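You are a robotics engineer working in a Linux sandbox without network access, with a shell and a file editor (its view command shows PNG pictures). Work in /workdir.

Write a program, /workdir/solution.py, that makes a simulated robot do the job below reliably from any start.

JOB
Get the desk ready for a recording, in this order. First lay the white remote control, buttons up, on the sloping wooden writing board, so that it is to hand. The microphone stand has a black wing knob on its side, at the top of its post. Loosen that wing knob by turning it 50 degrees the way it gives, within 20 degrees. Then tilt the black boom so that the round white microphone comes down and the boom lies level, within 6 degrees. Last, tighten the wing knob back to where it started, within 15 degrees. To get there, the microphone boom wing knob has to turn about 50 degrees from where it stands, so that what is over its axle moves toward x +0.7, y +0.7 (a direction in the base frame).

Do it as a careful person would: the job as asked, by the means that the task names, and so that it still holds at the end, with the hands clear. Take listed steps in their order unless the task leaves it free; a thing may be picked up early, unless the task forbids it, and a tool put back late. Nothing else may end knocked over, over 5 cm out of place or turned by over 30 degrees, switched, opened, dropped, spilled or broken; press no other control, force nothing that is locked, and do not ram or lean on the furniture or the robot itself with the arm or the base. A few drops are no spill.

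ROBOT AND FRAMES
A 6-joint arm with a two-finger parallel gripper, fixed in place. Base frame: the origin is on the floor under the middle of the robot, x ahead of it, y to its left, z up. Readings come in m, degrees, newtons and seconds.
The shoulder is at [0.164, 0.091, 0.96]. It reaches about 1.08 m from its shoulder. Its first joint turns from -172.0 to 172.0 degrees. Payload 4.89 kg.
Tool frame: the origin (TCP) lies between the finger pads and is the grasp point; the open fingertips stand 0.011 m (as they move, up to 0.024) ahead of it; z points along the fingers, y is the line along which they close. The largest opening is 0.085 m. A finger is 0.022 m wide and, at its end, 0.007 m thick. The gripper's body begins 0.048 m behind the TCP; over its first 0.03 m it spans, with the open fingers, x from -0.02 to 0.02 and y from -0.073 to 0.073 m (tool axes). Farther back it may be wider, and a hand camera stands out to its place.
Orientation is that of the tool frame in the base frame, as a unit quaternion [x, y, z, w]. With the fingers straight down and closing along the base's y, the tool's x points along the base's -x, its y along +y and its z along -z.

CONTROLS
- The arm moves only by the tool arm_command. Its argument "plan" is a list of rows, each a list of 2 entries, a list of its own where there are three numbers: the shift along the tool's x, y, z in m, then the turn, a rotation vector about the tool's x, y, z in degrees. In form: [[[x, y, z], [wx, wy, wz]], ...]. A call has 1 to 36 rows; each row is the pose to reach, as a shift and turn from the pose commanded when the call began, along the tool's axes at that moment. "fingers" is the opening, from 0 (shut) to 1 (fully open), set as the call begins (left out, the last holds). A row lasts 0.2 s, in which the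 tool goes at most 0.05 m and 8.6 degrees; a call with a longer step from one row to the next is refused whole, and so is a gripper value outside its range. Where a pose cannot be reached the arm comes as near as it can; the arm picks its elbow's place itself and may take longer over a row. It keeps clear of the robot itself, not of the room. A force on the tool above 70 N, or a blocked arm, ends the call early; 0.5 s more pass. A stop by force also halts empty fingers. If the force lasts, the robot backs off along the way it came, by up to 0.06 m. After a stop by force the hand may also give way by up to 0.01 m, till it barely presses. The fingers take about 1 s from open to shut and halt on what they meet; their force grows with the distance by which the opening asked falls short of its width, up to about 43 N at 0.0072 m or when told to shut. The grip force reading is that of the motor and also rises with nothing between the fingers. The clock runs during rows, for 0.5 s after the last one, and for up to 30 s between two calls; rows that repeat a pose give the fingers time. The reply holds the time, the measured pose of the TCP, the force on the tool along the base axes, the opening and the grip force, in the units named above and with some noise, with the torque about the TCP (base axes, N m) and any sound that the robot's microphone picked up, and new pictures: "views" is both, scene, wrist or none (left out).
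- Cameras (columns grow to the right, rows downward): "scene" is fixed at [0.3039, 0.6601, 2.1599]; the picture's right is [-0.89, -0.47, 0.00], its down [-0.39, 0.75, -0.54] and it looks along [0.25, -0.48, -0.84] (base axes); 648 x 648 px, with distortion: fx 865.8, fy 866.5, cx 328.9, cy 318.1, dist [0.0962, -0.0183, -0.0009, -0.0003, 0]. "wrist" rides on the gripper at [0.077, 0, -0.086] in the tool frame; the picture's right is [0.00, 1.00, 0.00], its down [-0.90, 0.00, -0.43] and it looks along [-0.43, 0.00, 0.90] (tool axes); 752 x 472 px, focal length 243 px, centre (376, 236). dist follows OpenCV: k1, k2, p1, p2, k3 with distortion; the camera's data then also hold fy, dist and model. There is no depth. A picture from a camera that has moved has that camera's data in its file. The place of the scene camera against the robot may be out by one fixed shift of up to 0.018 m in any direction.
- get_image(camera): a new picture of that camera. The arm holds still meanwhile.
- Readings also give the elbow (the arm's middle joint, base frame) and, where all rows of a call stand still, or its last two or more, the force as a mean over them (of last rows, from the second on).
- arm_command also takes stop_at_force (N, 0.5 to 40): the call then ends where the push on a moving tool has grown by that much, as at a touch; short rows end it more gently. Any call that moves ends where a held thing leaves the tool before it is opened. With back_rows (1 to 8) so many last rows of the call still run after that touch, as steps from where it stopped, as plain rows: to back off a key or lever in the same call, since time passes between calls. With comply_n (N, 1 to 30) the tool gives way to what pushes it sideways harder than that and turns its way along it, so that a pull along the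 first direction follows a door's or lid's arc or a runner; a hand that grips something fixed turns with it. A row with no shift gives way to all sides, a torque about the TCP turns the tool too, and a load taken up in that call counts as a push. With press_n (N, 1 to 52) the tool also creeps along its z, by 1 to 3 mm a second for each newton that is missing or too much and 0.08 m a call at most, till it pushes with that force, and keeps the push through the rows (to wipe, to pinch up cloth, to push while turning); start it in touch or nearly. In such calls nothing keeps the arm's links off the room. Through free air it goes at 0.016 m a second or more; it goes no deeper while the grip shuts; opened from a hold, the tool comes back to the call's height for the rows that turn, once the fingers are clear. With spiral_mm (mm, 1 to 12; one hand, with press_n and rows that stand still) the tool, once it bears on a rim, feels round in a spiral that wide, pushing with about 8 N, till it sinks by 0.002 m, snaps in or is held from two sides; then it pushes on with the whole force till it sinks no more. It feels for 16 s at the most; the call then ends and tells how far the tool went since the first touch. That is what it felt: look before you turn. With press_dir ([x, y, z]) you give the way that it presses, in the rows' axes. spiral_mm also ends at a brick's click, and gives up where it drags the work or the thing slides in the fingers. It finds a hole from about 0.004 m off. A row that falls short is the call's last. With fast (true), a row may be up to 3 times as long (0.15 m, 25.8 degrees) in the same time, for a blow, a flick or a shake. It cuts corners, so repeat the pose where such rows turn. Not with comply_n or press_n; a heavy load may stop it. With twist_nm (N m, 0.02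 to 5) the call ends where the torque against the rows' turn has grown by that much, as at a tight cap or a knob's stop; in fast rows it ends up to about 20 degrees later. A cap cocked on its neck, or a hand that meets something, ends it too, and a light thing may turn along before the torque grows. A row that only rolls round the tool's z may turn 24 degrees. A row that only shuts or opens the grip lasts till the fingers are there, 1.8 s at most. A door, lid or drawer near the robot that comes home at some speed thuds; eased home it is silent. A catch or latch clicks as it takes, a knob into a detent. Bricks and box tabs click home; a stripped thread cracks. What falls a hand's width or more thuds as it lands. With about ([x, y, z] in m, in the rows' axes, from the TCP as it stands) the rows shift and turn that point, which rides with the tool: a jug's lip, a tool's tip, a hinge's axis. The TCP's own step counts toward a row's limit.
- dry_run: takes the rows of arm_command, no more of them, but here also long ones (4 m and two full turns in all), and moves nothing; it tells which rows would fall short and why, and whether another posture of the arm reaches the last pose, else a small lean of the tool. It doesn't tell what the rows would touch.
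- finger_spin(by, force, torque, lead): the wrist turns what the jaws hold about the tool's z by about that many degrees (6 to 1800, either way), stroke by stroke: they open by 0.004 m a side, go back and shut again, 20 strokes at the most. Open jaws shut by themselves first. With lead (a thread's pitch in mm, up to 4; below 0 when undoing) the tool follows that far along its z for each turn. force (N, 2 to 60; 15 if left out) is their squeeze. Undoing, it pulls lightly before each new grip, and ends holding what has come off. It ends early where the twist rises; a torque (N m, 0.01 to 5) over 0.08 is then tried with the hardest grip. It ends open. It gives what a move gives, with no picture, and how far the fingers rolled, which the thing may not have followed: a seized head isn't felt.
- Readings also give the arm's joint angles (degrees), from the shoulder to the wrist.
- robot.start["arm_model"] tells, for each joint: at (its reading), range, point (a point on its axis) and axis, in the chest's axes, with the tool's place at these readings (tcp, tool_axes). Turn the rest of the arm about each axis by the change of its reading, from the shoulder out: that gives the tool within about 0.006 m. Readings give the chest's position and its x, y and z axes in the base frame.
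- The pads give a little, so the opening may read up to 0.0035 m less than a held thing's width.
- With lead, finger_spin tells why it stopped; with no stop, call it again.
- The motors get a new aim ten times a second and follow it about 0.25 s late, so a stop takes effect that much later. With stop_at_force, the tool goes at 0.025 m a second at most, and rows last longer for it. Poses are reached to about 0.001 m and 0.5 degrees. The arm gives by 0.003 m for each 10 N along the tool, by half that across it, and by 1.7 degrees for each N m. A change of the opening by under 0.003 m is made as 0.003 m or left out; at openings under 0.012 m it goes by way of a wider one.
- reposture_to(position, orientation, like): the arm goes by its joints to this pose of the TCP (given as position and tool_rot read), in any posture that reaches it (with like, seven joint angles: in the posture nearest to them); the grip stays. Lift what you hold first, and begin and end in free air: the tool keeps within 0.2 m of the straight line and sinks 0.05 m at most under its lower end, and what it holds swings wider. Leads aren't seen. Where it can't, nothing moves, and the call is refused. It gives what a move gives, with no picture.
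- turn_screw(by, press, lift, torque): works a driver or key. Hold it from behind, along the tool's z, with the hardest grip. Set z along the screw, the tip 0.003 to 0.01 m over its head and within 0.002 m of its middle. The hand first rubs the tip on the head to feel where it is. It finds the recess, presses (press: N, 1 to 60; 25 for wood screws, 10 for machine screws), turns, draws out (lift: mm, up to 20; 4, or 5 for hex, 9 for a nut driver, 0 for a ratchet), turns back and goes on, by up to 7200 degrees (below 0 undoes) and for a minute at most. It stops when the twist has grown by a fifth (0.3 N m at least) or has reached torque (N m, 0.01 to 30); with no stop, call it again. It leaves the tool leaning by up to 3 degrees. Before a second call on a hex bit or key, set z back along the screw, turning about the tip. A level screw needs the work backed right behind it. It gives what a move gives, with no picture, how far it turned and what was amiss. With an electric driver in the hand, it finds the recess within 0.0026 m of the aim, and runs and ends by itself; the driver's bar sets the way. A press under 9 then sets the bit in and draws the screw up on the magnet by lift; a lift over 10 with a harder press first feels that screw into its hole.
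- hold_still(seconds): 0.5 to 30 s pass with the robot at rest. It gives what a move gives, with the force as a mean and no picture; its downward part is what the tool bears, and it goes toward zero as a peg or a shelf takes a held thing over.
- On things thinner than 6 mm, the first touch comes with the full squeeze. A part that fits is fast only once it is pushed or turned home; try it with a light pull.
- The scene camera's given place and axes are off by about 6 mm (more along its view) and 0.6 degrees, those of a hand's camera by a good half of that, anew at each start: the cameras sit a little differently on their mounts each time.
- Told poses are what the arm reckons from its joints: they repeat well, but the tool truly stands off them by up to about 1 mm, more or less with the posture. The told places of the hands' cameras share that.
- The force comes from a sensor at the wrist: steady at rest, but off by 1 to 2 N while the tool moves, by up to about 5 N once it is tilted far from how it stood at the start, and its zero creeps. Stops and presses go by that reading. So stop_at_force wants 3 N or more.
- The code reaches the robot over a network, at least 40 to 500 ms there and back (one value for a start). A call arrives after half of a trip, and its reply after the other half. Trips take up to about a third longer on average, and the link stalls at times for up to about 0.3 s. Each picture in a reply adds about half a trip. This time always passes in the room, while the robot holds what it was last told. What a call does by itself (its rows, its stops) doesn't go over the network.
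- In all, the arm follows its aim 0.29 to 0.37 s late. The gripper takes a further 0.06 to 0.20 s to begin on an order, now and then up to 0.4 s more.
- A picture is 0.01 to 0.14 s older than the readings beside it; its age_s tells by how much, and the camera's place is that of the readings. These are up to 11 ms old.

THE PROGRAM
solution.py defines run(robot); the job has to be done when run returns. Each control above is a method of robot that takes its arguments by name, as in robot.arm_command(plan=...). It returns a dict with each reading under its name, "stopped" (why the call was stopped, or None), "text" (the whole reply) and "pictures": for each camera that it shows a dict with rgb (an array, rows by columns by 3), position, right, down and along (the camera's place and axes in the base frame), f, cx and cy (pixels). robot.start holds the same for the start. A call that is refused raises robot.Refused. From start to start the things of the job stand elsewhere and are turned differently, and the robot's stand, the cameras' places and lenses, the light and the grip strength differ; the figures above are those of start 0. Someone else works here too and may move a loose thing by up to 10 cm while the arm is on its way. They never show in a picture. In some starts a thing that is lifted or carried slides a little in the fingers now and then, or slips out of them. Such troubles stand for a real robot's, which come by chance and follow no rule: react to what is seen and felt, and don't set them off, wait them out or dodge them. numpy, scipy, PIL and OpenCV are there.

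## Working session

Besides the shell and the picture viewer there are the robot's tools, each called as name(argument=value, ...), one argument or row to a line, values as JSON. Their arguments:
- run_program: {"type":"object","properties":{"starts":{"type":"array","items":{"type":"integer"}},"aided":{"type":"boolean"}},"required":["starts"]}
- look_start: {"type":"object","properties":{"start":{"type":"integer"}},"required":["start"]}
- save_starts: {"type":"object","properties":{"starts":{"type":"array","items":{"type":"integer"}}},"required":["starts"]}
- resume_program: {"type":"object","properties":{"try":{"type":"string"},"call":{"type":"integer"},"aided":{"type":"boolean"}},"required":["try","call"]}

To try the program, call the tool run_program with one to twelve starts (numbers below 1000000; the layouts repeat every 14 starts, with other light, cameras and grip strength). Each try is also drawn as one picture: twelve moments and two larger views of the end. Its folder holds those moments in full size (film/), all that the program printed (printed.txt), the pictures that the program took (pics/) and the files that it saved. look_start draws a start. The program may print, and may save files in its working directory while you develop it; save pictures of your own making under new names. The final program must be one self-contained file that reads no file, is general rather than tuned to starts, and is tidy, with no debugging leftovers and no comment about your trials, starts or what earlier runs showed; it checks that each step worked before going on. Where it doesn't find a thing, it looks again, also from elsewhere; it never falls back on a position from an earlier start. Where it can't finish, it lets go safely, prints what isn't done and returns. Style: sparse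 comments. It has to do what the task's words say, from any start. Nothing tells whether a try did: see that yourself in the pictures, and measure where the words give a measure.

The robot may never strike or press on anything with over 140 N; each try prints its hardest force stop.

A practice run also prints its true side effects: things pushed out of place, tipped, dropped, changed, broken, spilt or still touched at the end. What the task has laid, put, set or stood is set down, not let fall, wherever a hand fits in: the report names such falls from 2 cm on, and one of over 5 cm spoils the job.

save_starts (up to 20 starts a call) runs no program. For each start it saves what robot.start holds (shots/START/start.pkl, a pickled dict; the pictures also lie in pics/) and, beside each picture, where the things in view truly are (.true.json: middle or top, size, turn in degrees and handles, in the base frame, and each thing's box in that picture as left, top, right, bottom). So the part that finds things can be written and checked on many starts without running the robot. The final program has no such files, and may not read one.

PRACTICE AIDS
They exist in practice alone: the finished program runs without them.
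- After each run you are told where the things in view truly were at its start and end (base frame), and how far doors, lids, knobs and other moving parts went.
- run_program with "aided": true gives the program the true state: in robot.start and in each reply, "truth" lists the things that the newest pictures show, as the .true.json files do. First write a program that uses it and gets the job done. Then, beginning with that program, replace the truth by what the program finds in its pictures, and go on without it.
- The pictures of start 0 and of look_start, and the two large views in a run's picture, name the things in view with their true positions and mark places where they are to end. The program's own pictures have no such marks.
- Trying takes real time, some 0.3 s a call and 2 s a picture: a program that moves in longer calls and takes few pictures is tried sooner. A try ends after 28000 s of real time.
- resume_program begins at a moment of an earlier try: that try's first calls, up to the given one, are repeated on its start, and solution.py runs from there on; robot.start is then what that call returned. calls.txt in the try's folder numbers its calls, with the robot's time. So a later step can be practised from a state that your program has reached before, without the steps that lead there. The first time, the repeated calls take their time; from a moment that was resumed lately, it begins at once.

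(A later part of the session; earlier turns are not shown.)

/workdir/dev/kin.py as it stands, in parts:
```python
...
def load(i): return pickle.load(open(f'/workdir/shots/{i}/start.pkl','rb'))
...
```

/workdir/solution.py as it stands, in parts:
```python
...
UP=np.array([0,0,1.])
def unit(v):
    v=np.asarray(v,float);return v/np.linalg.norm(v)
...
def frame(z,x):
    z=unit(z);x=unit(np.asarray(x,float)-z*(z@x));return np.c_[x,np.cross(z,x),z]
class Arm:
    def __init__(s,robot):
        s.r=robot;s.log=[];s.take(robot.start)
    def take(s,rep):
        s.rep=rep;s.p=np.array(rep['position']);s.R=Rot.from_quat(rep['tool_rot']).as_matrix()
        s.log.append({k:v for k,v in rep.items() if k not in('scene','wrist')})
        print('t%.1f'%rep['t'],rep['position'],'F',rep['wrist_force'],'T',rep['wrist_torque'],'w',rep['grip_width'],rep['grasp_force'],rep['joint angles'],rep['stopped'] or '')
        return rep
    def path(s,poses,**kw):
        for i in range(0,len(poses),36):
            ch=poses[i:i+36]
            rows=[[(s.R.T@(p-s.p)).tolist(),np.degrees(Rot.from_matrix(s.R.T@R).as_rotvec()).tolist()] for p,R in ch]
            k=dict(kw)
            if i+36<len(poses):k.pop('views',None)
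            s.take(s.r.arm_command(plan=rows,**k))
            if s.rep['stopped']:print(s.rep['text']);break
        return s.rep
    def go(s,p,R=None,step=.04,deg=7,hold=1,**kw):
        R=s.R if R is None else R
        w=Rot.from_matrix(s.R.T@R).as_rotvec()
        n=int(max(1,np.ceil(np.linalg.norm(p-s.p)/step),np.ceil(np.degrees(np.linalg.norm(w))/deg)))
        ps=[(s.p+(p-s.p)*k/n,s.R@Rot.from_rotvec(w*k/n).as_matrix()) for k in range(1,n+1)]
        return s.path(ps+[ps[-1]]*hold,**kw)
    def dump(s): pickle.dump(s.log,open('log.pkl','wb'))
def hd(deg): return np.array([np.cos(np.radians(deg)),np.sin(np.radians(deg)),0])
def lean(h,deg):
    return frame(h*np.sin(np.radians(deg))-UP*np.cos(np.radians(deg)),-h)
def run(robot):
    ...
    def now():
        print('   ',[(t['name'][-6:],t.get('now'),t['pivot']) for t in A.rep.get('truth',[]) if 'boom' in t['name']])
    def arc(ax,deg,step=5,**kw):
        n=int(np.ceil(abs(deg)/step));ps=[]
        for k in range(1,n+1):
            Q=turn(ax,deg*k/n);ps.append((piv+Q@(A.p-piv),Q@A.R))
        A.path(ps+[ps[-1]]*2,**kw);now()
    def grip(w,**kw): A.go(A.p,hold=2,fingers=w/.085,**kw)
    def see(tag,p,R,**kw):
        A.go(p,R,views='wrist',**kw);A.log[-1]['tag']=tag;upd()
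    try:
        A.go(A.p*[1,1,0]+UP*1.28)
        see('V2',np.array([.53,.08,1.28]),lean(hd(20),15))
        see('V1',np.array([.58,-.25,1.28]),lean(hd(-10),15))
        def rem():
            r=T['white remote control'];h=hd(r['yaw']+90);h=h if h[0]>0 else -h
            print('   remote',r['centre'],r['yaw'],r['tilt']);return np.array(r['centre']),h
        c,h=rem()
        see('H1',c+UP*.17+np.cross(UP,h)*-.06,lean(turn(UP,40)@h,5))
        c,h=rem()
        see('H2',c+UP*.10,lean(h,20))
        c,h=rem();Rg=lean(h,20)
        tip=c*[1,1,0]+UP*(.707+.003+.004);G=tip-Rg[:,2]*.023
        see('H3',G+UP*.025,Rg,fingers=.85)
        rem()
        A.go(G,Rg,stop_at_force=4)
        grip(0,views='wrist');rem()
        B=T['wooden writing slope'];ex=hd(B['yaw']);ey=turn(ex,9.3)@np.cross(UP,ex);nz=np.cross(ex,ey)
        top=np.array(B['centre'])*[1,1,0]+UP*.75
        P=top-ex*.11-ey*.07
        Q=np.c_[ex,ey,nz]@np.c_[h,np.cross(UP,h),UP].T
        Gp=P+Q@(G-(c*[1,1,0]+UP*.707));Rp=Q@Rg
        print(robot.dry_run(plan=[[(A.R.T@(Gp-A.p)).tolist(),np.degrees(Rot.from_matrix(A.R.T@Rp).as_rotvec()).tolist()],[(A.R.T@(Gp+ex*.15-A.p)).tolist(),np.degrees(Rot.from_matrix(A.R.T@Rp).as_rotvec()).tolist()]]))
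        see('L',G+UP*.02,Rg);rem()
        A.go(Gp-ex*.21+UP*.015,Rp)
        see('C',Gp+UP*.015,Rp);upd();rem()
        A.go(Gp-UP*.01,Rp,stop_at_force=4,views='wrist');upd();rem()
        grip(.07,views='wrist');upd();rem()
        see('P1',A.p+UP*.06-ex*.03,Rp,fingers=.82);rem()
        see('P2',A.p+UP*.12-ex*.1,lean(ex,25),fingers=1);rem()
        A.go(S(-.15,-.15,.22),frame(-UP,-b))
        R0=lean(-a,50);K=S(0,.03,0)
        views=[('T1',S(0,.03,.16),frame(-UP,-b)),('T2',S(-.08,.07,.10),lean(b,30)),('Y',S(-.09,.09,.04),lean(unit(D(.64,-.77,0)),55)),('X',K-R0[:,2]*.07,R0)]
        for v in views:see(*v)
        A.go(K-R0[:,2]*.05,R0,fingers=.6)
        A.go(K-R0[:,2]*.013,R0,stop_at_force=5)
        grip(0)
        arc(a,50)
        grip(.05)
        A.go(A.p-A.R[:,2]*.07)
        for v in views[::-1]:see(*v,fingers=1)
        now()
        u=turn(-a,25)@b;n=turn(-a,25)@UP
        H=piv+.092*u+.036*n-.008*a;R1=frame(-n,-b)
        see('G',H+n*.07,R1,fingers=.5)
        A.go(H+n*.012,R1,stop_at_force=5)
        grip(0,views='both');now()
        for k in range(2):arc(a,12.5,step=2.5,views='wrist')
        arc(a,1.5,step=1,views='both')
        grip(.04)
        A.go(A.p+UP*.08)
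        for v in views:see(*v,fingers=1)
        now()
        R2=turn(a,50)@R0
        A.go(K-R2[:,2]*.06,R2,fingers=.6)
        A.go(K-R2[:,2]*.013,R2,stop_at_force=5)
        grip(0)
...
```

run_program(
  starts=[10],
  aided=true,
)

```text
start 10: the program ran to its end; ended at 110 s after 53 calls; force stops 0; side effects: none; picture: runs/004_start10/film.png
truly, at the start (base frame, m): white remote control middle [0.801, 0.02, 0.715], turned 72.0 degrees; wooden writing slope middle [1.075, -0.366, 0.741], turned -45.0 degrees; microphone boom wing knob middle [0.635, 0.32, 0.979], turned to 0.0 degrees (shut 0.0, open 90.0); microphone boom middle [0.674, 0.306, 1.013], turned to 25.0 degrees (shut 0.0, open 35.0); microphone boom swivel middle [0.656, 0.3, 0.977], turned to -0.0 degrees (shut 0.0, open 60.0); microphone lead loop middle [0.75, 0.441, 1.074]
truly, at the end (base frame, m): white remote control middle [0.948, -0.338, 0.743], turned 45.0 degrees; wooden writing slope middle [1.075, -0.366, 0.741], turned -46.0 degrees; microphone boom wing knob middle [0.639, 0.315, 0.979], turned to 0.0 degrees (shut 0.0, open 90.0); microphone boom middle [0.686, 0.311, 1.004], turned to 3.3 degrees (shut 0.0, open 35.0); microphone boom swivel middle [0.66, 0.295, 0.977], turned to -1.4 degrees (shut 0.0, open 60.0); microphone lead loop middle [0.766, 0.457, 1.006]; microphone back plug middle [0.791, 0.489, 1.021], turned -43.0 degrees; microphone middle [0.834, 0.456, 1.033], turned to -0.2 degrees (shut 0.0, open 30.0); pop filter middle [0.877, 0.412, 1.045], turned to 0.0 degrees (shut 0.0, open 45.0); microphone stand middle [0.681, 0.311, 0.834], turned -42.0 degrees; left speaker grille middle [0.874, 0.182, 0.849], turned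 -44.0 degrees; left speaker middle [0.935, 0.245, 0.836], turned -44.0 degrees
truly, parts that move: microphone boom wing knob turns from 0 (shut) to 90 (open) degrees: 0 at the start, 0 to 49.7 on the way, 0 at the end; microphone boom turns from 0 (shut) to 35 (open) degrees: 25 at the start, 3.3 to 25 on the way, 3.3 at the end; microphone boom swivel turns from 0 (shut) to 60 (open) degrees: -0 at the start, -1.4 to 1.4 on the way, -1.4 at the end; white remote's cooler button slides from 0 (shut) to 1 (open) mm: -0 at the start, -0 to -0 on the way, -0 at the end; white remote's mode button slides from 0 (shut) to 1 (open) mm: -0 at the start, -0 to -0 on the way, -0 at the end; white remote's warmer button slides from 0 (shut) to 1 (open) mm: -0 at the start, -0 to -0 on the way, -0 at the end; white remote's on button slides from 0 (shut) to 1 (open) mm: -0 at the start, -0 to -0 on the way, -0 at the end; orange key fob's button slides from 0 (shut) to 4 (open) mm: -0 at the start, -0 to -0 on the way, -0 at the end
297, 0.98]), ('swivel', 1.2, [0.662, 0.297, 0.962])]
t79.2 [0.728, 0.3591, 1.0308] F [0.7, -0.1, 0.2] T [0.01, 0.1, -0.01] w 0.0405 0.0 [18.4, 37.9, 0.0, 55.1, 91.7, 90.9, -26.6] 
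t80.8 [0.7292, 0.3613, 1.1042] F [0.8, 0.0, 0.3] T [0.0, 0.1, -0.02] w 0.0405 0.0 [18.5, 38.9, 0.0, 42.6, 80.3, 90.9, -26.5] 
t82.3 [0.6346, 0.3211, 1.1398] F [0.6, 0.2, 0.7] T [-0.03, 0.07, -0.01] w 0.0853 0.0 [17.5, 21.2, 0.0, 65.0, 86.1, 90.1, -27.5] 
t84.2 [0.5498, 0.2938, 1.0789] F [-0.4, -0.5, 1.8] T [-0.04, -0.01, -0.01] w 0.0853 0.0 [10.0, -3.1, 0.0, 113.8, 136.1, 73.1, -31.3] 
t86.8 [0.5285, 0.3003, 1.0188] F [-1.3, -1.4, 3.8] T [0.16, 0.28, 0.13] w 0.0853 0.1 [30.9, 10.0, 0.0, 129.1, 188.0, 118.9, 23.0] 
t88.9 [0.5974, 0.3587, 1.0244] F [-0.8, -0.7, 2.5] T [0.27, 0.11, 0.08] w 0.0853 0.1 [38.2, 24.5, 0.0, 93.1, 125.6, 139.7, 79.6] 
    [('g knob', 49.7, [0.66, 0.295, 0.979]), ('e boom', 3.3, [0.66, 0.295, 0.979]), ('swivel', 1.2, [0.66, 0.295, 0.961])]
t91.5 [0.623, 0.3749, 1.0038] F [-0.1, -1.2, 0.7] T [0.21, 0.05, 0.01] w 0.0513 0.0 [39.0, 47.7, 0.0, 52.7, 56.2, 144.3, 82.8] 
t94.3 [0.6324, 0.3325, 0.9837] F [-0.1, -0.9, 1.1] T [0.24, 0.08, 0.01] w 0.0513 0.0 [36.1, 44.4, 0.0, 62.5, 65.1, 146.6, 79.8] 
t96.0 [0.6313, 0.3321, 0.9858] F [-4.2, -3.9, 6.3] T [0.13, 0.2, -0.1] w 0.0324 22.9 [36.1, 44.3, 0.0, 62.4, 64.7, 146.6, 79.8] 
t99.0 [0.6268, 0.3272, 0.9893] F [-3.8, -3.3, 11.4] T [-0.05, 0.48, 0.05] w 0.0321 22.5 [34.3, 27.2, 0.0, 96.1, 135.4, 139.3, 73.4] 
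    [('g knob', -0.0, [0.66, 0.295, 0.979]), ('e boom', 3.3, [0.66, 0.295, 0.979]), ('swivel', -1.4, [0.66, 0.295, 0.961])]
t101.2 [0.6268, 0.3273, 0.9893] F [-0.4, -0.8, 2.7] T [0.33, 0.18, 0.06] w 0.05 0.0 [34.3, 27.2, 0.0, 96.1, 135.4, 139.3, 73.4] 
t102.5 [0.5945, 0.3603, 1.0242] F [-0.6, -1.1, 2.5] T [0.32, 0.12, 0.08] w 0.05 0.1 [38.5, 24.4, 0.0, 93.0, 124.6, 139.7, 80.5] 
t103.6 [0.5976, 0.3593, 1.0243] F [-0.8, -0.9, 2.4] T [0.29, 0.11, 0.09] w 0.0848 0.0 [38.2, 24.4, 0.0, 93.1, 125.7, 139.6, 79.4] 
t105.7 [0.5284, 0.3, 1.0191] F [-1.2, -0.8, 3.4] T [0.12, 0.26, 0.07] w 0.0848 0.1 [30.8, 10.0, 0.0, 129.2, 188.3, 118.8, 22.5] 
t108.3 [0.5503, 0.2929, 1.0791] F [-0.8, -0.5, 1.3] T [-0.02, -0.09, -0.04] w 0.0848 0.0 [10.1, -3.0, 0.0, 113.7, 135.9, 73.5, -31.1] 
t110.2 [0.6348, 0.3214, 1.1382] F [0.3, 0.0, 0.5] T [-0.01, 0.03, 0.0] w 0.0848 0.1 [17.4, 21.2, 0.0, 65.3, 86.4, 89.9, -27.7] 
    [('g knob', 0.0, [0.66, 0.295, 0.979]), ('e boom', 3.3, [0.66, 0.295, 0.979]), ('swivel', -1.4, [0.66, 0.295, 0.961])]
```

```bash
cd /workdir; cut -c1-900 runs/004_start10/printed.txt | sed -e 's/\[[-0-9., ]*, 0.0, [-0-9.]*, [-0-9.]*, [-0-9.]*, [-0-9.]*\] //' | head -64 | tail -n 61
```

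```text
t6.5 [0.5791, -0.2501, 1.2789] F [-0.5, -0.2, 1.8] T [0.03, -0.01, -0.02] w 0.0853 0.1 
   remote [0.801, 0.02, 0.715] 72.0 0
t10.1 [0.7825, -0.038, 0.8843] F [-0.2, -0.4, 1.2] T [0.05, -0.04, -0.01] w 0.0853 0.0 
   remote [0.801, 0.02, 0.715] 72.0 0
t12.4 [0.8011, 0.0196, 0.8152] F [-0.4, -0.9, 2.5] T [0.16, 0.03, 0.04] w 0.0853 0.0 
   remote [0.801, 0.02, 0.715] 72.0 0
t13.8 [0.7943, 0.0221, 0.7608] F [-0.3, -0.2, 2.2] T [0.08, 0.05, 0.01] w 0.0724 0.1 
   remote [0.801, 0.02, 0.715] 72.0 0
t15.8 [0.7936, 0.0229, 0.7353] F [0.1, -0.2, 2.5] T [0.07, 0.11, -0.01] w 0.0724 0.0 
t17.6 [0.7936, 0.0228, 0.7355] F [-0.6, -0.1, 3.2] T [0.07, -0.05, 0.01] w 0.0405 22.9 
   remote [0.801, 0.02, 0.715] 72.0 0
{'stopped': None, 'text': 'would fall short: row 2 (row 2: joint 3 at its end (1 is at the shoulder); short by 0.074 m and 0.0 degrees; no clear posture reaches the last pose from here)', 'would fall short': 'row 2 (row 2: joint 3 at its end (1 is at the shoulder); short by 0.074 m and 0.0 degrees; no clear posture reaches the last pose from here)', 'truth': [{'name': 'white remote control', 'centre': [0.801, 0.02, 0.715], 'size': [0.042, 0.138, 0.016], 'yaw': 72.0, 'tilt': 0, 'foot_top_z': [0.707, 0.723]}, {'name': 'wooden writing slope', 'centre': [1.075, -0.366, 0.741], 'size': [0.429, 0.297, 0.067], 'yaw': -45.0, 'tilt': 0, 'foot_top_z': [0.707, 0.774]}, {'name': 'microphone boom wing knob', 'centre': [0.635, 0.32, 0.979], 'handles': [[0.634, 0.321, 0.979]], 'moves': 'turns', 'axis': [-0.71, 0.71, 0.0], 'pivot': [0.656, 0.3, 0.979], 'now': 0.0, 'shut_open': [0.0, 90.0]}, {'name': 'mi
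t18.9 [0.7928, 0.0221, 0.7555] F [0.0, -0.4, 1.3] T [0.09, 0.07, -0.02] w 0.0405 23.1 
   remote [0.8, 0.02, 0.735] 72.0 1
t21.0 [0.7911, -0.1863, 0.7831] F [-0.4, 0.0, 1.3] T [0.03, 0.04, -0.02] w 0.0405 23.2 
t23.1 [0.9386, -0.3351, 0.782] F [-0.5, -0.3, 1.1] T [0.06, 0.03, -0.01] w 0.0405 22.8 
   remote [0.946, -0.338, 0.762] 45.0 10
t25.0 [0.9396, -0.3348, 0.7631] F [-0.5, -0.3, 2.3] T [0.06, 0.02, -0.01] w 0.0405 22.6 stopped in row 2: the force on the tool changed by as much as was asked; the commanded pose now lies on the row's line, as far along as the tool got
t: 25.0
position: [0.9396, -0.3348, 0.7631]
tool_rot: [0.392, 0.9, 0.005, 0.192]
wrist_force: [-0.5, -0.3, 2.3]
wrist_torque: [0.06, 0.02, -0.01]
grip_width: 0.0405
grasp_force: 22.6
joint angles: [-29.8, 67.8, 0.0, 48.1, 137.9, 87.1, 17.9]
elbow: [0.405, -0.189, 1.1209]
joints allow a turn about the tool's z of: [150.0, -190.0]
chest position: [-0.0001, -0.0002, 0.96]
chest axes: [[1.0, 0.0, 0.0], [0.0, 1.0, 0.0], [0.0, 0.0, 1.0]]
stopped in row 2: the force on the tool changed by as much as was asked; the commanded pose now lies on the row's line, as far along as the tool got
   remote [0.948, -0.338, 0.743] 45.0 10
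t26.9 [0.9396, -0.3348, 0.7632] F [-0.3, -0.3, 2.1] T [0.09, 0.04, 0.01] w 0.0705 0.0 
   remote [0.948, -0.338, 0.743] 45.0 10
t28.2 [0.9185, -0.3131, 0.8229] F [-0.2, -0.9, 1.7] T [0.16, 0.04, 0.03] w 0.0705 0.0 
   remote [0.948, -0.338, 0.743] 45.0 10
t30.0 [0.848, -0.2421, 0.9433] F [0.1, -0.5, 1.5] T [0.14, 0.07, -0.01] w 0.0853 0.0 
   remote [0.948, -0.338, 0.743] 45.0 10
t33.8 [0.6547, 0.0873, 1.199] F [-0.2, -0.1, 0.6] T [0.04, -0.05, 0.0] w 0.0853 0.0 
t36.1 [0.6359, 0.3214, 1.1386] F [0.3, -0.2, 0.9] T [0.03, 0.03, 0.0] w 0.0853 0.1 
t38.0 [0.5495, 0.293, 1.0793] F [-0.4, -0.5, 1.9] T [-0.04, 0.0, 0.0] w 0.0853 0.0 
t40.5 [0.5284, 0.3006, 1.0192] F [-1.9, -1.4, 3.7] T [0.17, 0.21, 0.14] w 0.0853 0.1 
t42.7 [0.5967, 0.3592, 1.0229] F [-0.5, -1.0, 2.8] T [0.33, 0.15, 0.08] w 0.0853 0.1 
t43.9 [0.6084, 0.348, 1.0114] F [-0.5, -0.9, 3.0] T [0.33, 0.18, 0.07] w 0.0513 0.0 
t46.2 [0.6272, 0.329, 0.9873] F [-0.4, -0.8, 2.9] T [0.33, 0.19, 0.06] w 0.0513 0.1 
t48.1 [0.6268, 0.3288, 0.9872] F [-3.8, -2.7, 3.4] T [0.37, 0.19, -0.17] w 0.0321 22.5 
t51.2 [0.6313, 0.3332, 0.9842] F [-2.4, -2.5, 1.2] T [0.31, 0.1, -0.11] w 0.0321 22.9 
    [('g knob', 49.6, [0.656, 0.3, 0.979]), ('e boom', 25.0, [0.656, 0.3, 0.979]), ('swivel', -0.2, [0.656, 0.3, 0.961])]
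t52.9 [0.632, 0.3335, 0.9846] F [-0.5, -0.9, 1.2] T [0.26, 0.04, 0.07] w 0.0497 0.1 
t54.2 [0.6178, 0.3957, 1.0138] F [0.3, -1.2, 0.9] T [0.24, 0.09, -0.04] w 0.0497 0.0 
t56.7 [0.598, 0.3586, 1.025] F [-0.5, -0.7, 2.5] T [0.29, 0.16, 0.05] w 0.0853 0.1 
t58.9 [0.5287, 0.3002, 1.0182] F [-1.0, -1.6, 3.6] T [0.19, 0.29, 0.15] w 0.0853 0.0 
t61.5 [0.5492, 0.2924, 1.0797] F [-0.8, -0.6, 1.4] T [0.0, -0.09, -0.04] w 0.0853 0.0 
t63.5 [0.6352, 0.3213, 1.1376] F [0.5, 0.2, 0.0] T [-0.04, 0.05, -0.02] w 0.0853 0.1 
    [('g knob', 49.7, [0.656, 0.3, 0.979]), ('e boom', 25.0, [0.656, 0.3, 0.979]), ('swivel', -0.2, [0.656, 0.3, 0.961])]
t65.2 [0.6889, 0.3219, 1.1145] F [-0.6, -0.6, 1.7] T [-0.01, -0.05, -0.01] w 0.0424 0.0 
t68.5 [0.7068, 0.3389, 1.0612] F [-0.7, -1.0, 1.9] T [0.03, -0.06, 0.0] w 0.0424 0.2 
t70.4 [0.7063, 0.3393, 1.0612] F [-2.4, 1.4, 2.0] T [0.17, -0.1, -0.45] w 0.0157 23.3 
    [('g knob', 49.7, [0.656, 0.3, 0.979]), ('e boom', 24.9, [0.656, 0.3, 0.979]), ('swivel', 1.0, [0.656, 0.3, 0.961])]
t72.6 [0.7168, 0.3481, 1.0532] F [-7.3, -4.9, 14.7] T [-0.04, 0.16, 0.06] w 0.0149 22.4 
    [('g knob', 49.7, [0.662, 0.297, 0.98]), ('e boom', 18.3, [0.662, 0.297, 0.98]), ('swivel', 1.4, [0.662, 0.297, 0.962])]
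```

View /workdir/runs/004_start10/film.png

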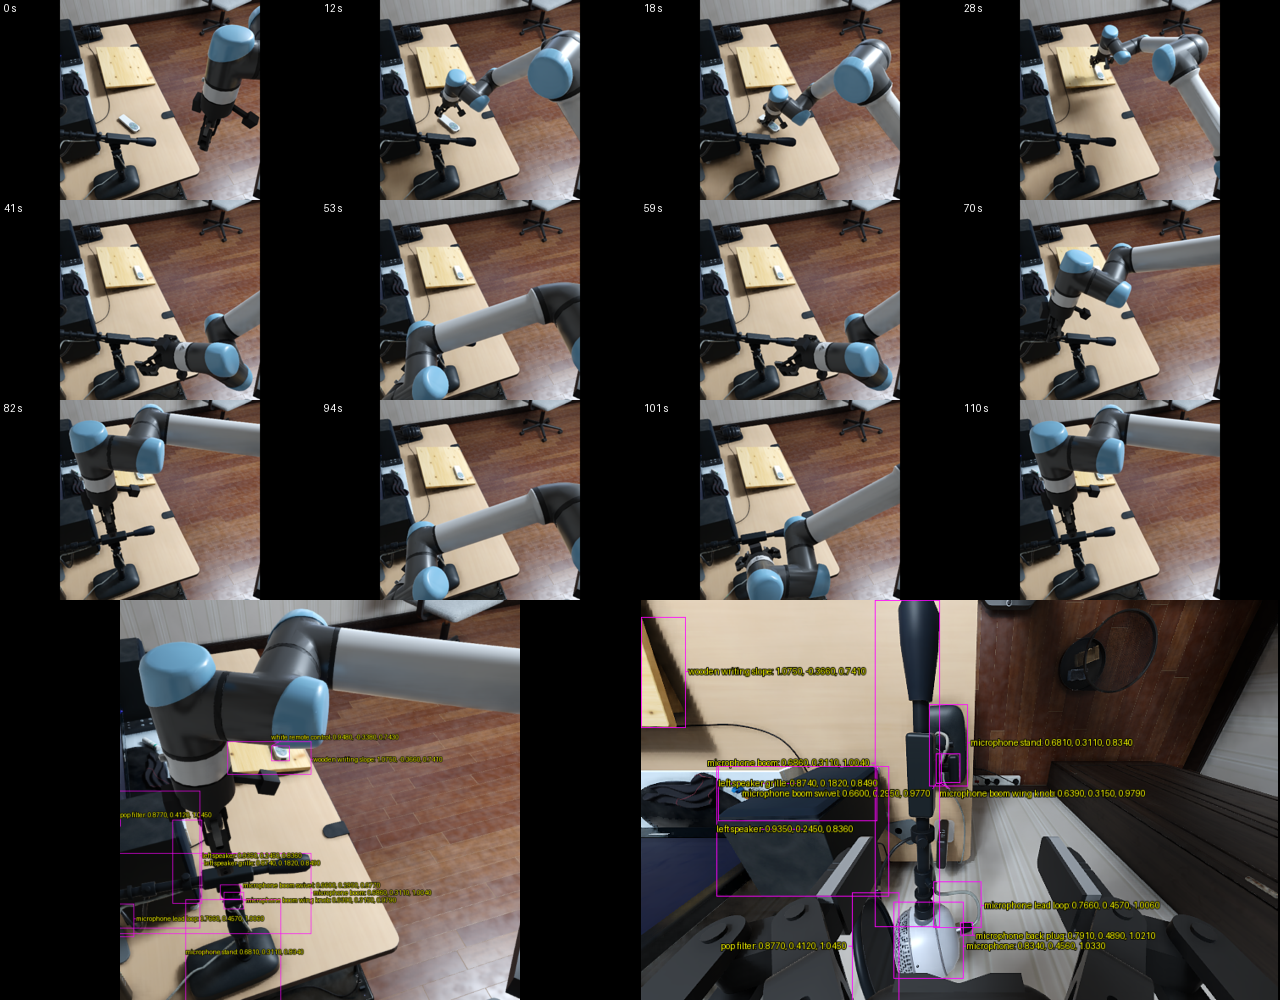

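```bash
cd /workdir; cut -c1-120 runs/004_start10/printed.txt | sed -n 65,69p; cat > dev/views.py <<'E'
import pickle,sys,numpy as np,cv2
def views(run):
    L=pickle.load(open(f'/workdir/runs/{run}/log.pkl','rb'))
    return [(r.get('tag','-'),r) for r in L if 'wrist' in r.get('pictures',{})]
if __name__=='__main__':
    V=views(sys.argv[1]);print([(i,t) for i,(t,_) in enumerate(V)])
    idx=[int(x) for x in sys.argv[4:]];ims=[V[i][1]['pictures']['wrist']['rgb'] for i in idx]
    ims=[(255*(i/255.)**float(sys.argv[3])).astype('uint8') for i in ims]
    if len(ims)%2:ims.append(ims[0]*0)
    cv2.imwrite(sys.argv[2],np.vstack([np.hstack(ims[k:k+2]) for k in range(0,len(ims),2)])[...,::-1])
E
python3 dev/views.py 004_start10 m0.png 1 1 2 3 4 5 8 11 12;python3 dev/views.py 004_start10 m1.png .8 14 15 19 18 17 27 >/dev/null
```

```text
t74.8 [0.7264, 0.3584, 1.0337] F [-6.5, -5.0, 13.7] T [-0.06, 0.19, 0.0] w 0.0149 22.5 [18.2, 36.8, 0.0, 57.0, 93.7, 90.
    [('g knob', 49.7, [0.661, 0.296, 0.98]), ('e boom', 4.9, [0.661, 0.296, 0.98]), ('swivel', 1.2, [0.661, 0.296, 0.962
t76.3 [0.7281, 0.3599, 1.0312] F [-6.7, -4.1, 13.4] T [-0.1, 0.25, 0.0] w 0.0149 22.8 [18.5, 38.2, 0.0, 54.6, 91.4, 91.0
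    [('g knob', 49.7, [0.662, 0.297, 0.98]), ('e boom', 3.4, [0.662, 0.297, 0.98]), ('swivel', 1.2, [0.662, 0.297, 0.962
t79.2 [0.728, 0.3591, 1.0308] F [0.7, -0.1, 0.2] T [0.01, 0.1, -0.01] w 0.0405 0.0 [18.4, 37.9, 0.0, 55.1, 91.7, 90.9, -
[(0, '-'), (1, 'V2'), (2, 'V1'), (3, 'H1'), (4, 'H2'), (5, 'H3'), (6, '-'), (7, 'L'), (8, 'C'), (9, '-'), (10, '-'), (11, 'P1'), (12, 'P2'), (13, 'T1'), (14, 'T2'), (15, 'Y'), (16, 'X'), (17, 'X'), (18, 'Y'), (19, 'T2'), (20, 'T1'), (21, 'G'), (22, '-'), (23, '-'), (24, '-'), (25, '-'), (26, 'T1'), (27, 'T2'), (28, 'Y'), (29, 'X'), (30, 'X'), (31, 'Y'), (32, 'T2'), (33, 'T1')]
```

View /workdir/m0.png

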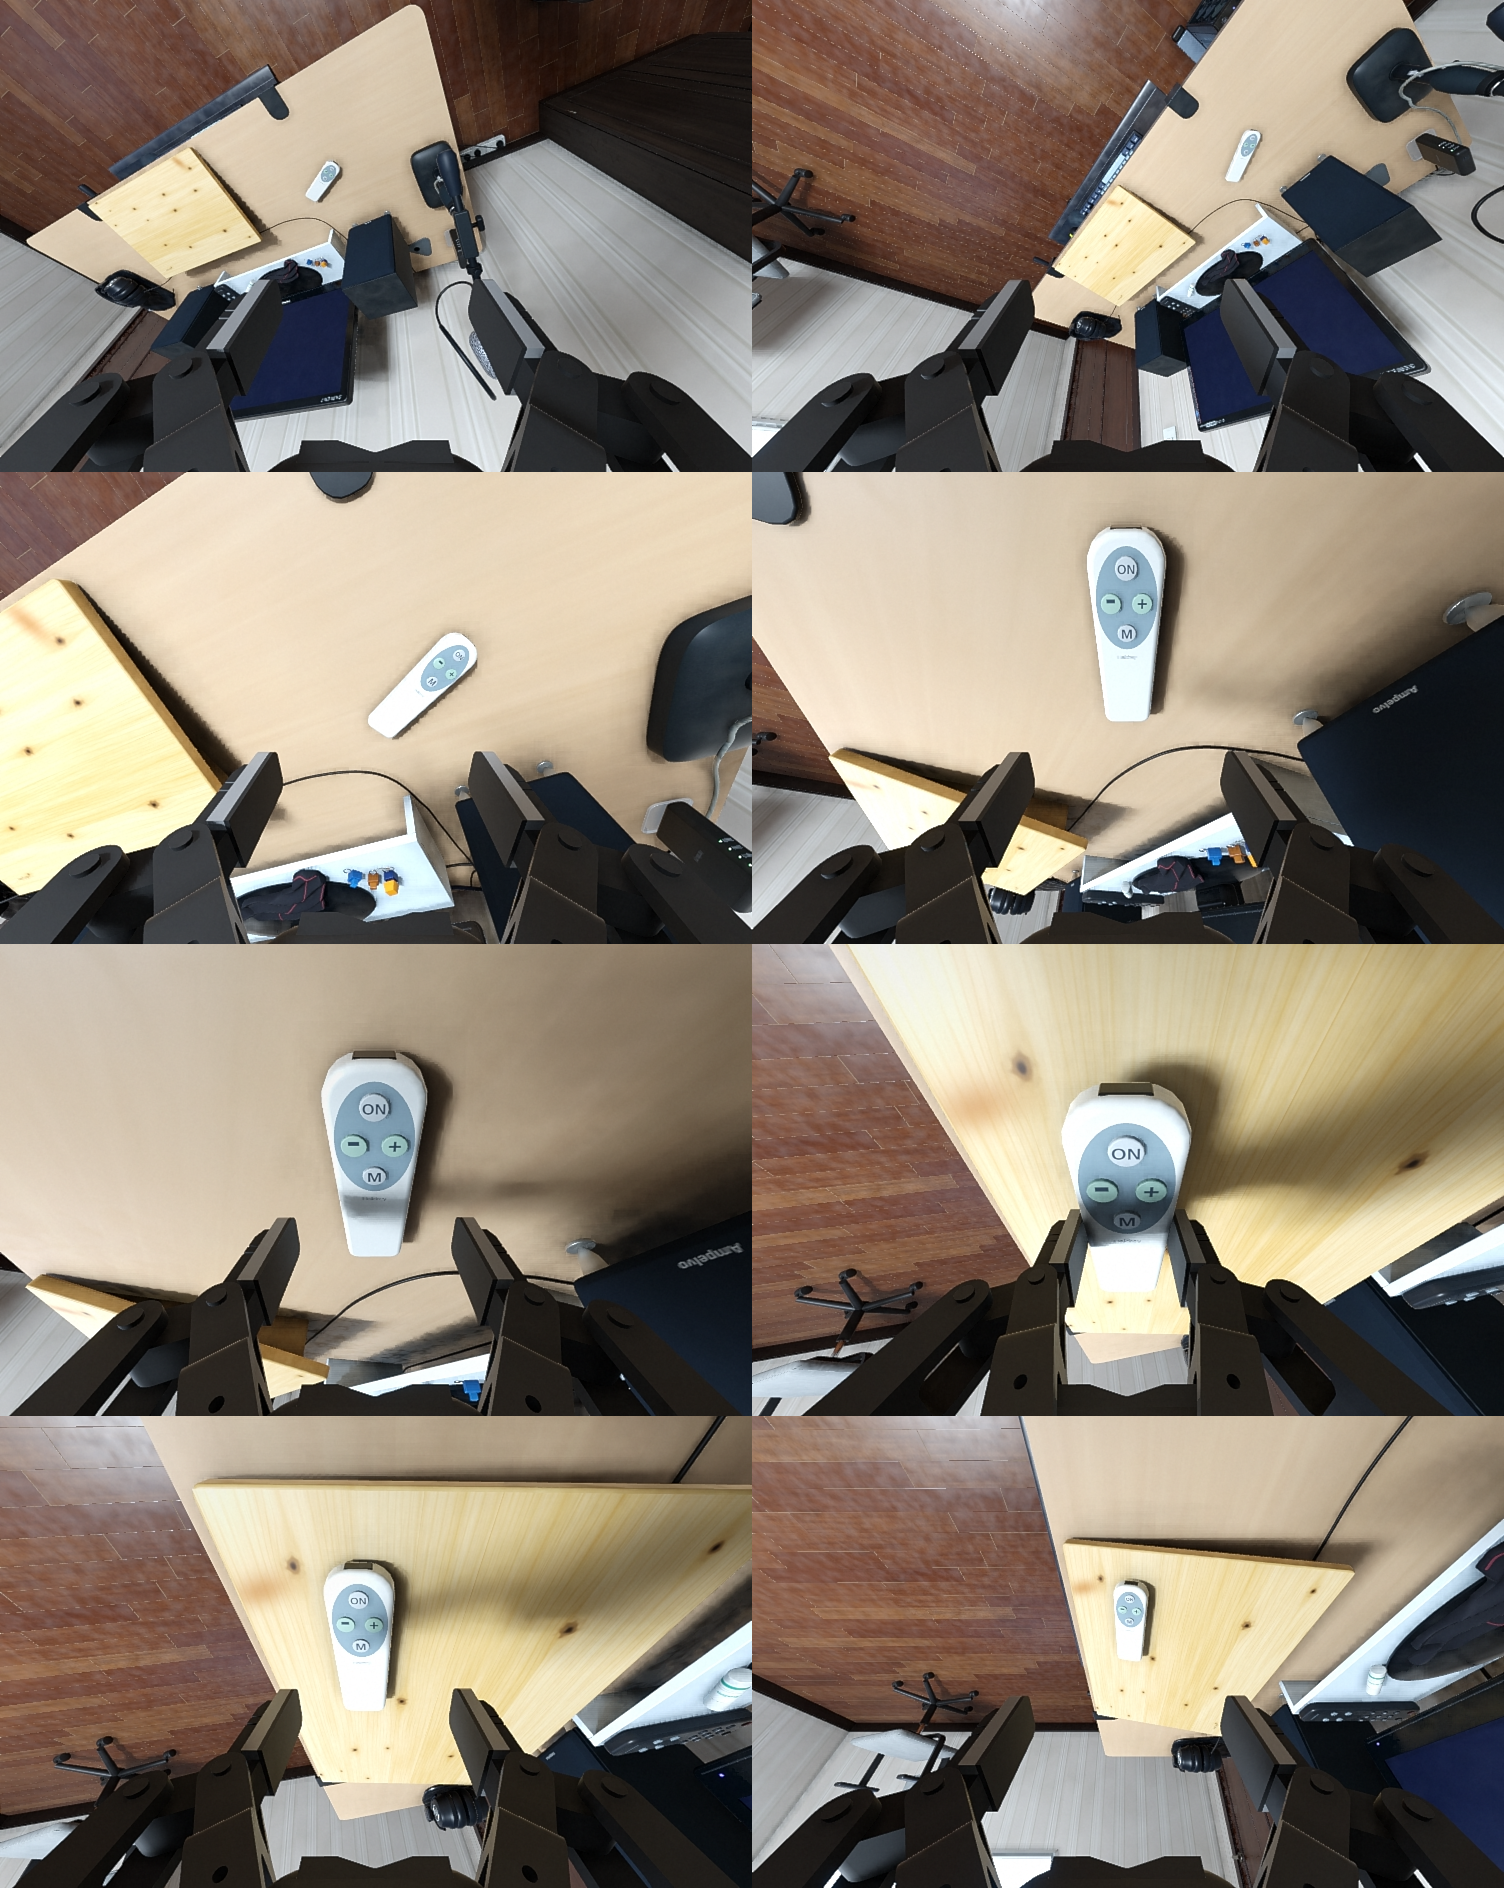

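View /workdir/m1.png

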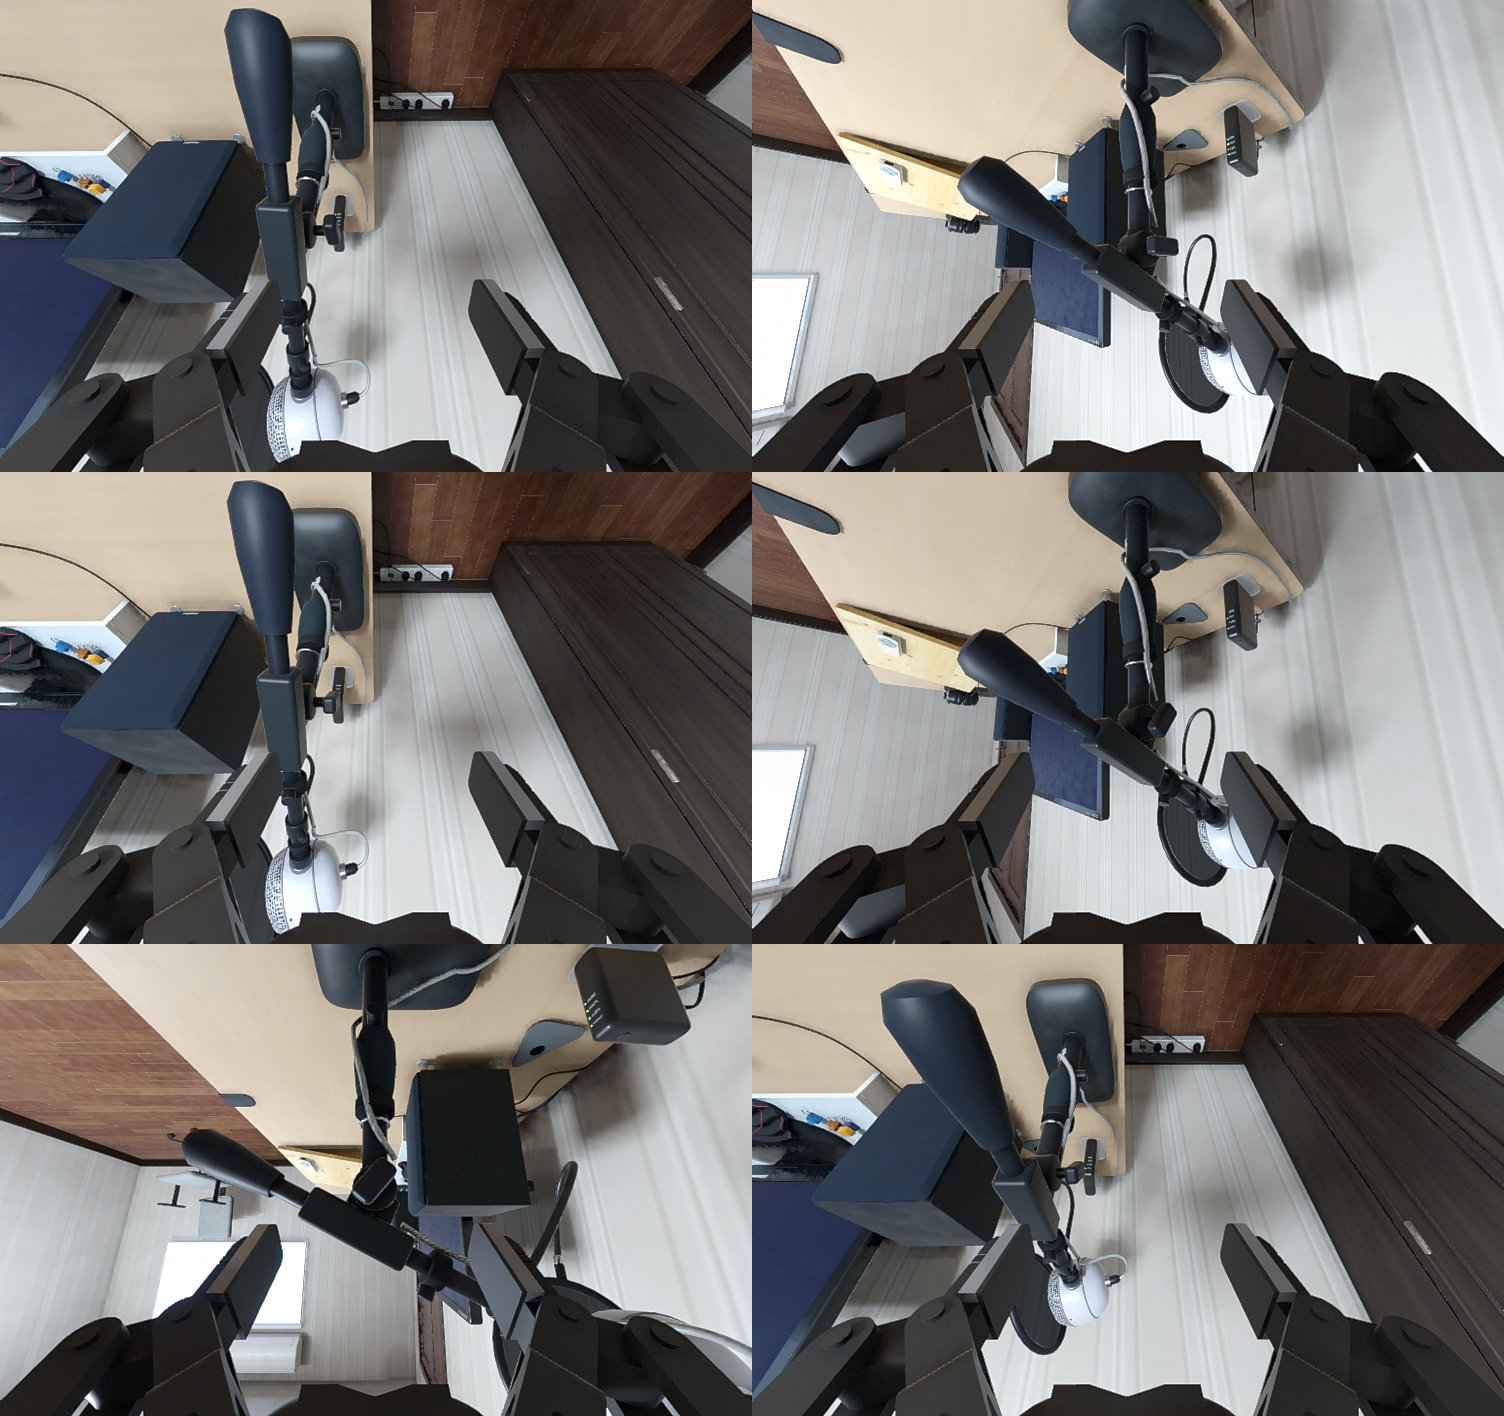

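```bash
cd /workdir; python3 - <<'E'
s=open('solution.py').read()
s=s.replace("""    def take(s,rep):
        s.rep=rep;s.p=np.array(rep['position']);s.R=Rot.from_quat(rep['tool_rot']).as_matrix()
""","""    def take(s,rep,cmd=None):
        s.rep=rep;s.p=np.array(rep['position']);s.R=Rot.from_quat(rep['tool_rot']).as_matrix()
        if cmd and not rep['stopped'] and rep['grasp_force']>5:s.p,s.R=cmd
""").replace("s.take(s.r.arm_command(plan=rows,**k))","s.take(s.r.arm_command(plan=rows,**k),ch[-1])")
s=s.replace("""        print('t%.1f'%rep['t'],rep['position'],'F',rep['wrist_force'],'T',rep['wrist_torque'],'w',rep['grip_width'],rep['grasp_force'],rep['joint angles'],rep['stopped'] or '')""",
"""        s.lines.append(str(('t%.1f'%rep['t'],rep['position'],'F',rep['wrist_force'],'T',rep['wrist_torque'],'w',rep['grip_width'],rep['grasp_force'],rep['joint angles'],rep['stopped'] or '')))""").replace("s.log=[];","s.log=[];s.lines=[];")
s=s.replace("if s.rep['stopped']:print(s.rep['text']);break","if s.rep['stopped']:break")
s=s.replace("def dump(s): pickle","def dump(s): open('lines.txt','w').write('\\n'.join(s.lines));pickle")
s=s.replace("print('   ',[(t","A.lines.append(str([(t").replace("if 'boom' in t['name']])","if 'boom' in t['name']]))")
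s=s.replace("print('   remote',r['centre'],r['yaw'],r['tilt'])","A.lines.append(str(('   remote',r['centre'],r['yaw'],r['tilt'])))")
import re
s=re.sub(r"        print\(robot.dry_run.*\n","",s)
s=s.replace("A.go(p,R,views='wrist',**kw)","A.go(p,R,views='wrist',hold=2,**kw)")
s=s.replace("('T2',S(-.08,.07,.10),lean(b,30)),('Y',S(-.09,.09,.04),lean(unit(D(.64,-.77,0)),55))","('T2',S(-.08,.12,.10),lean(b,30)),('Y',S(-.11,.08,.075),lean(unit(D(.7,-.7,0)),50))")
s=s.replace("H=piv+.092*u+.036*n-.008*a;R1=frame(-n,-b)","H=piv+.092*u+.0337*n-.0058*a;R1=frame(-n,-(u-.063*a))")
s=s.replace("see('V2',np.array([.53,.08,1.28]),lean(hd(20),15))","see('V2',np.array([.53,.08,1.28]),lean(hd(30),15))")
s=s.replace("see('V1',np.array([.58,-.25,1.28]),lean(hd(-10),15))","see('V1',np.array([.60,-.17,1.28]),lean(hd(25),15))")
s=s.replace("for k in range(2):arc(a,12.5,step=2.5,views='wrist')\n        arc(a,1.5,step=1,views='both')","for k in range(5):arc(a,5.5,step=2.5)\n        arc(a,1.5,step=1,views='wrist')")
s=s.replace("P=top-ex*.11-ey*.07","P=top-ex*.11-ey*.07-UP*.004").replace("Gp-UP*.01","Gp-UP*.012")
open('solution.py','w').write(s);open('dev/collect.py','w').write(s)
E
```

```text
(no output)
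```

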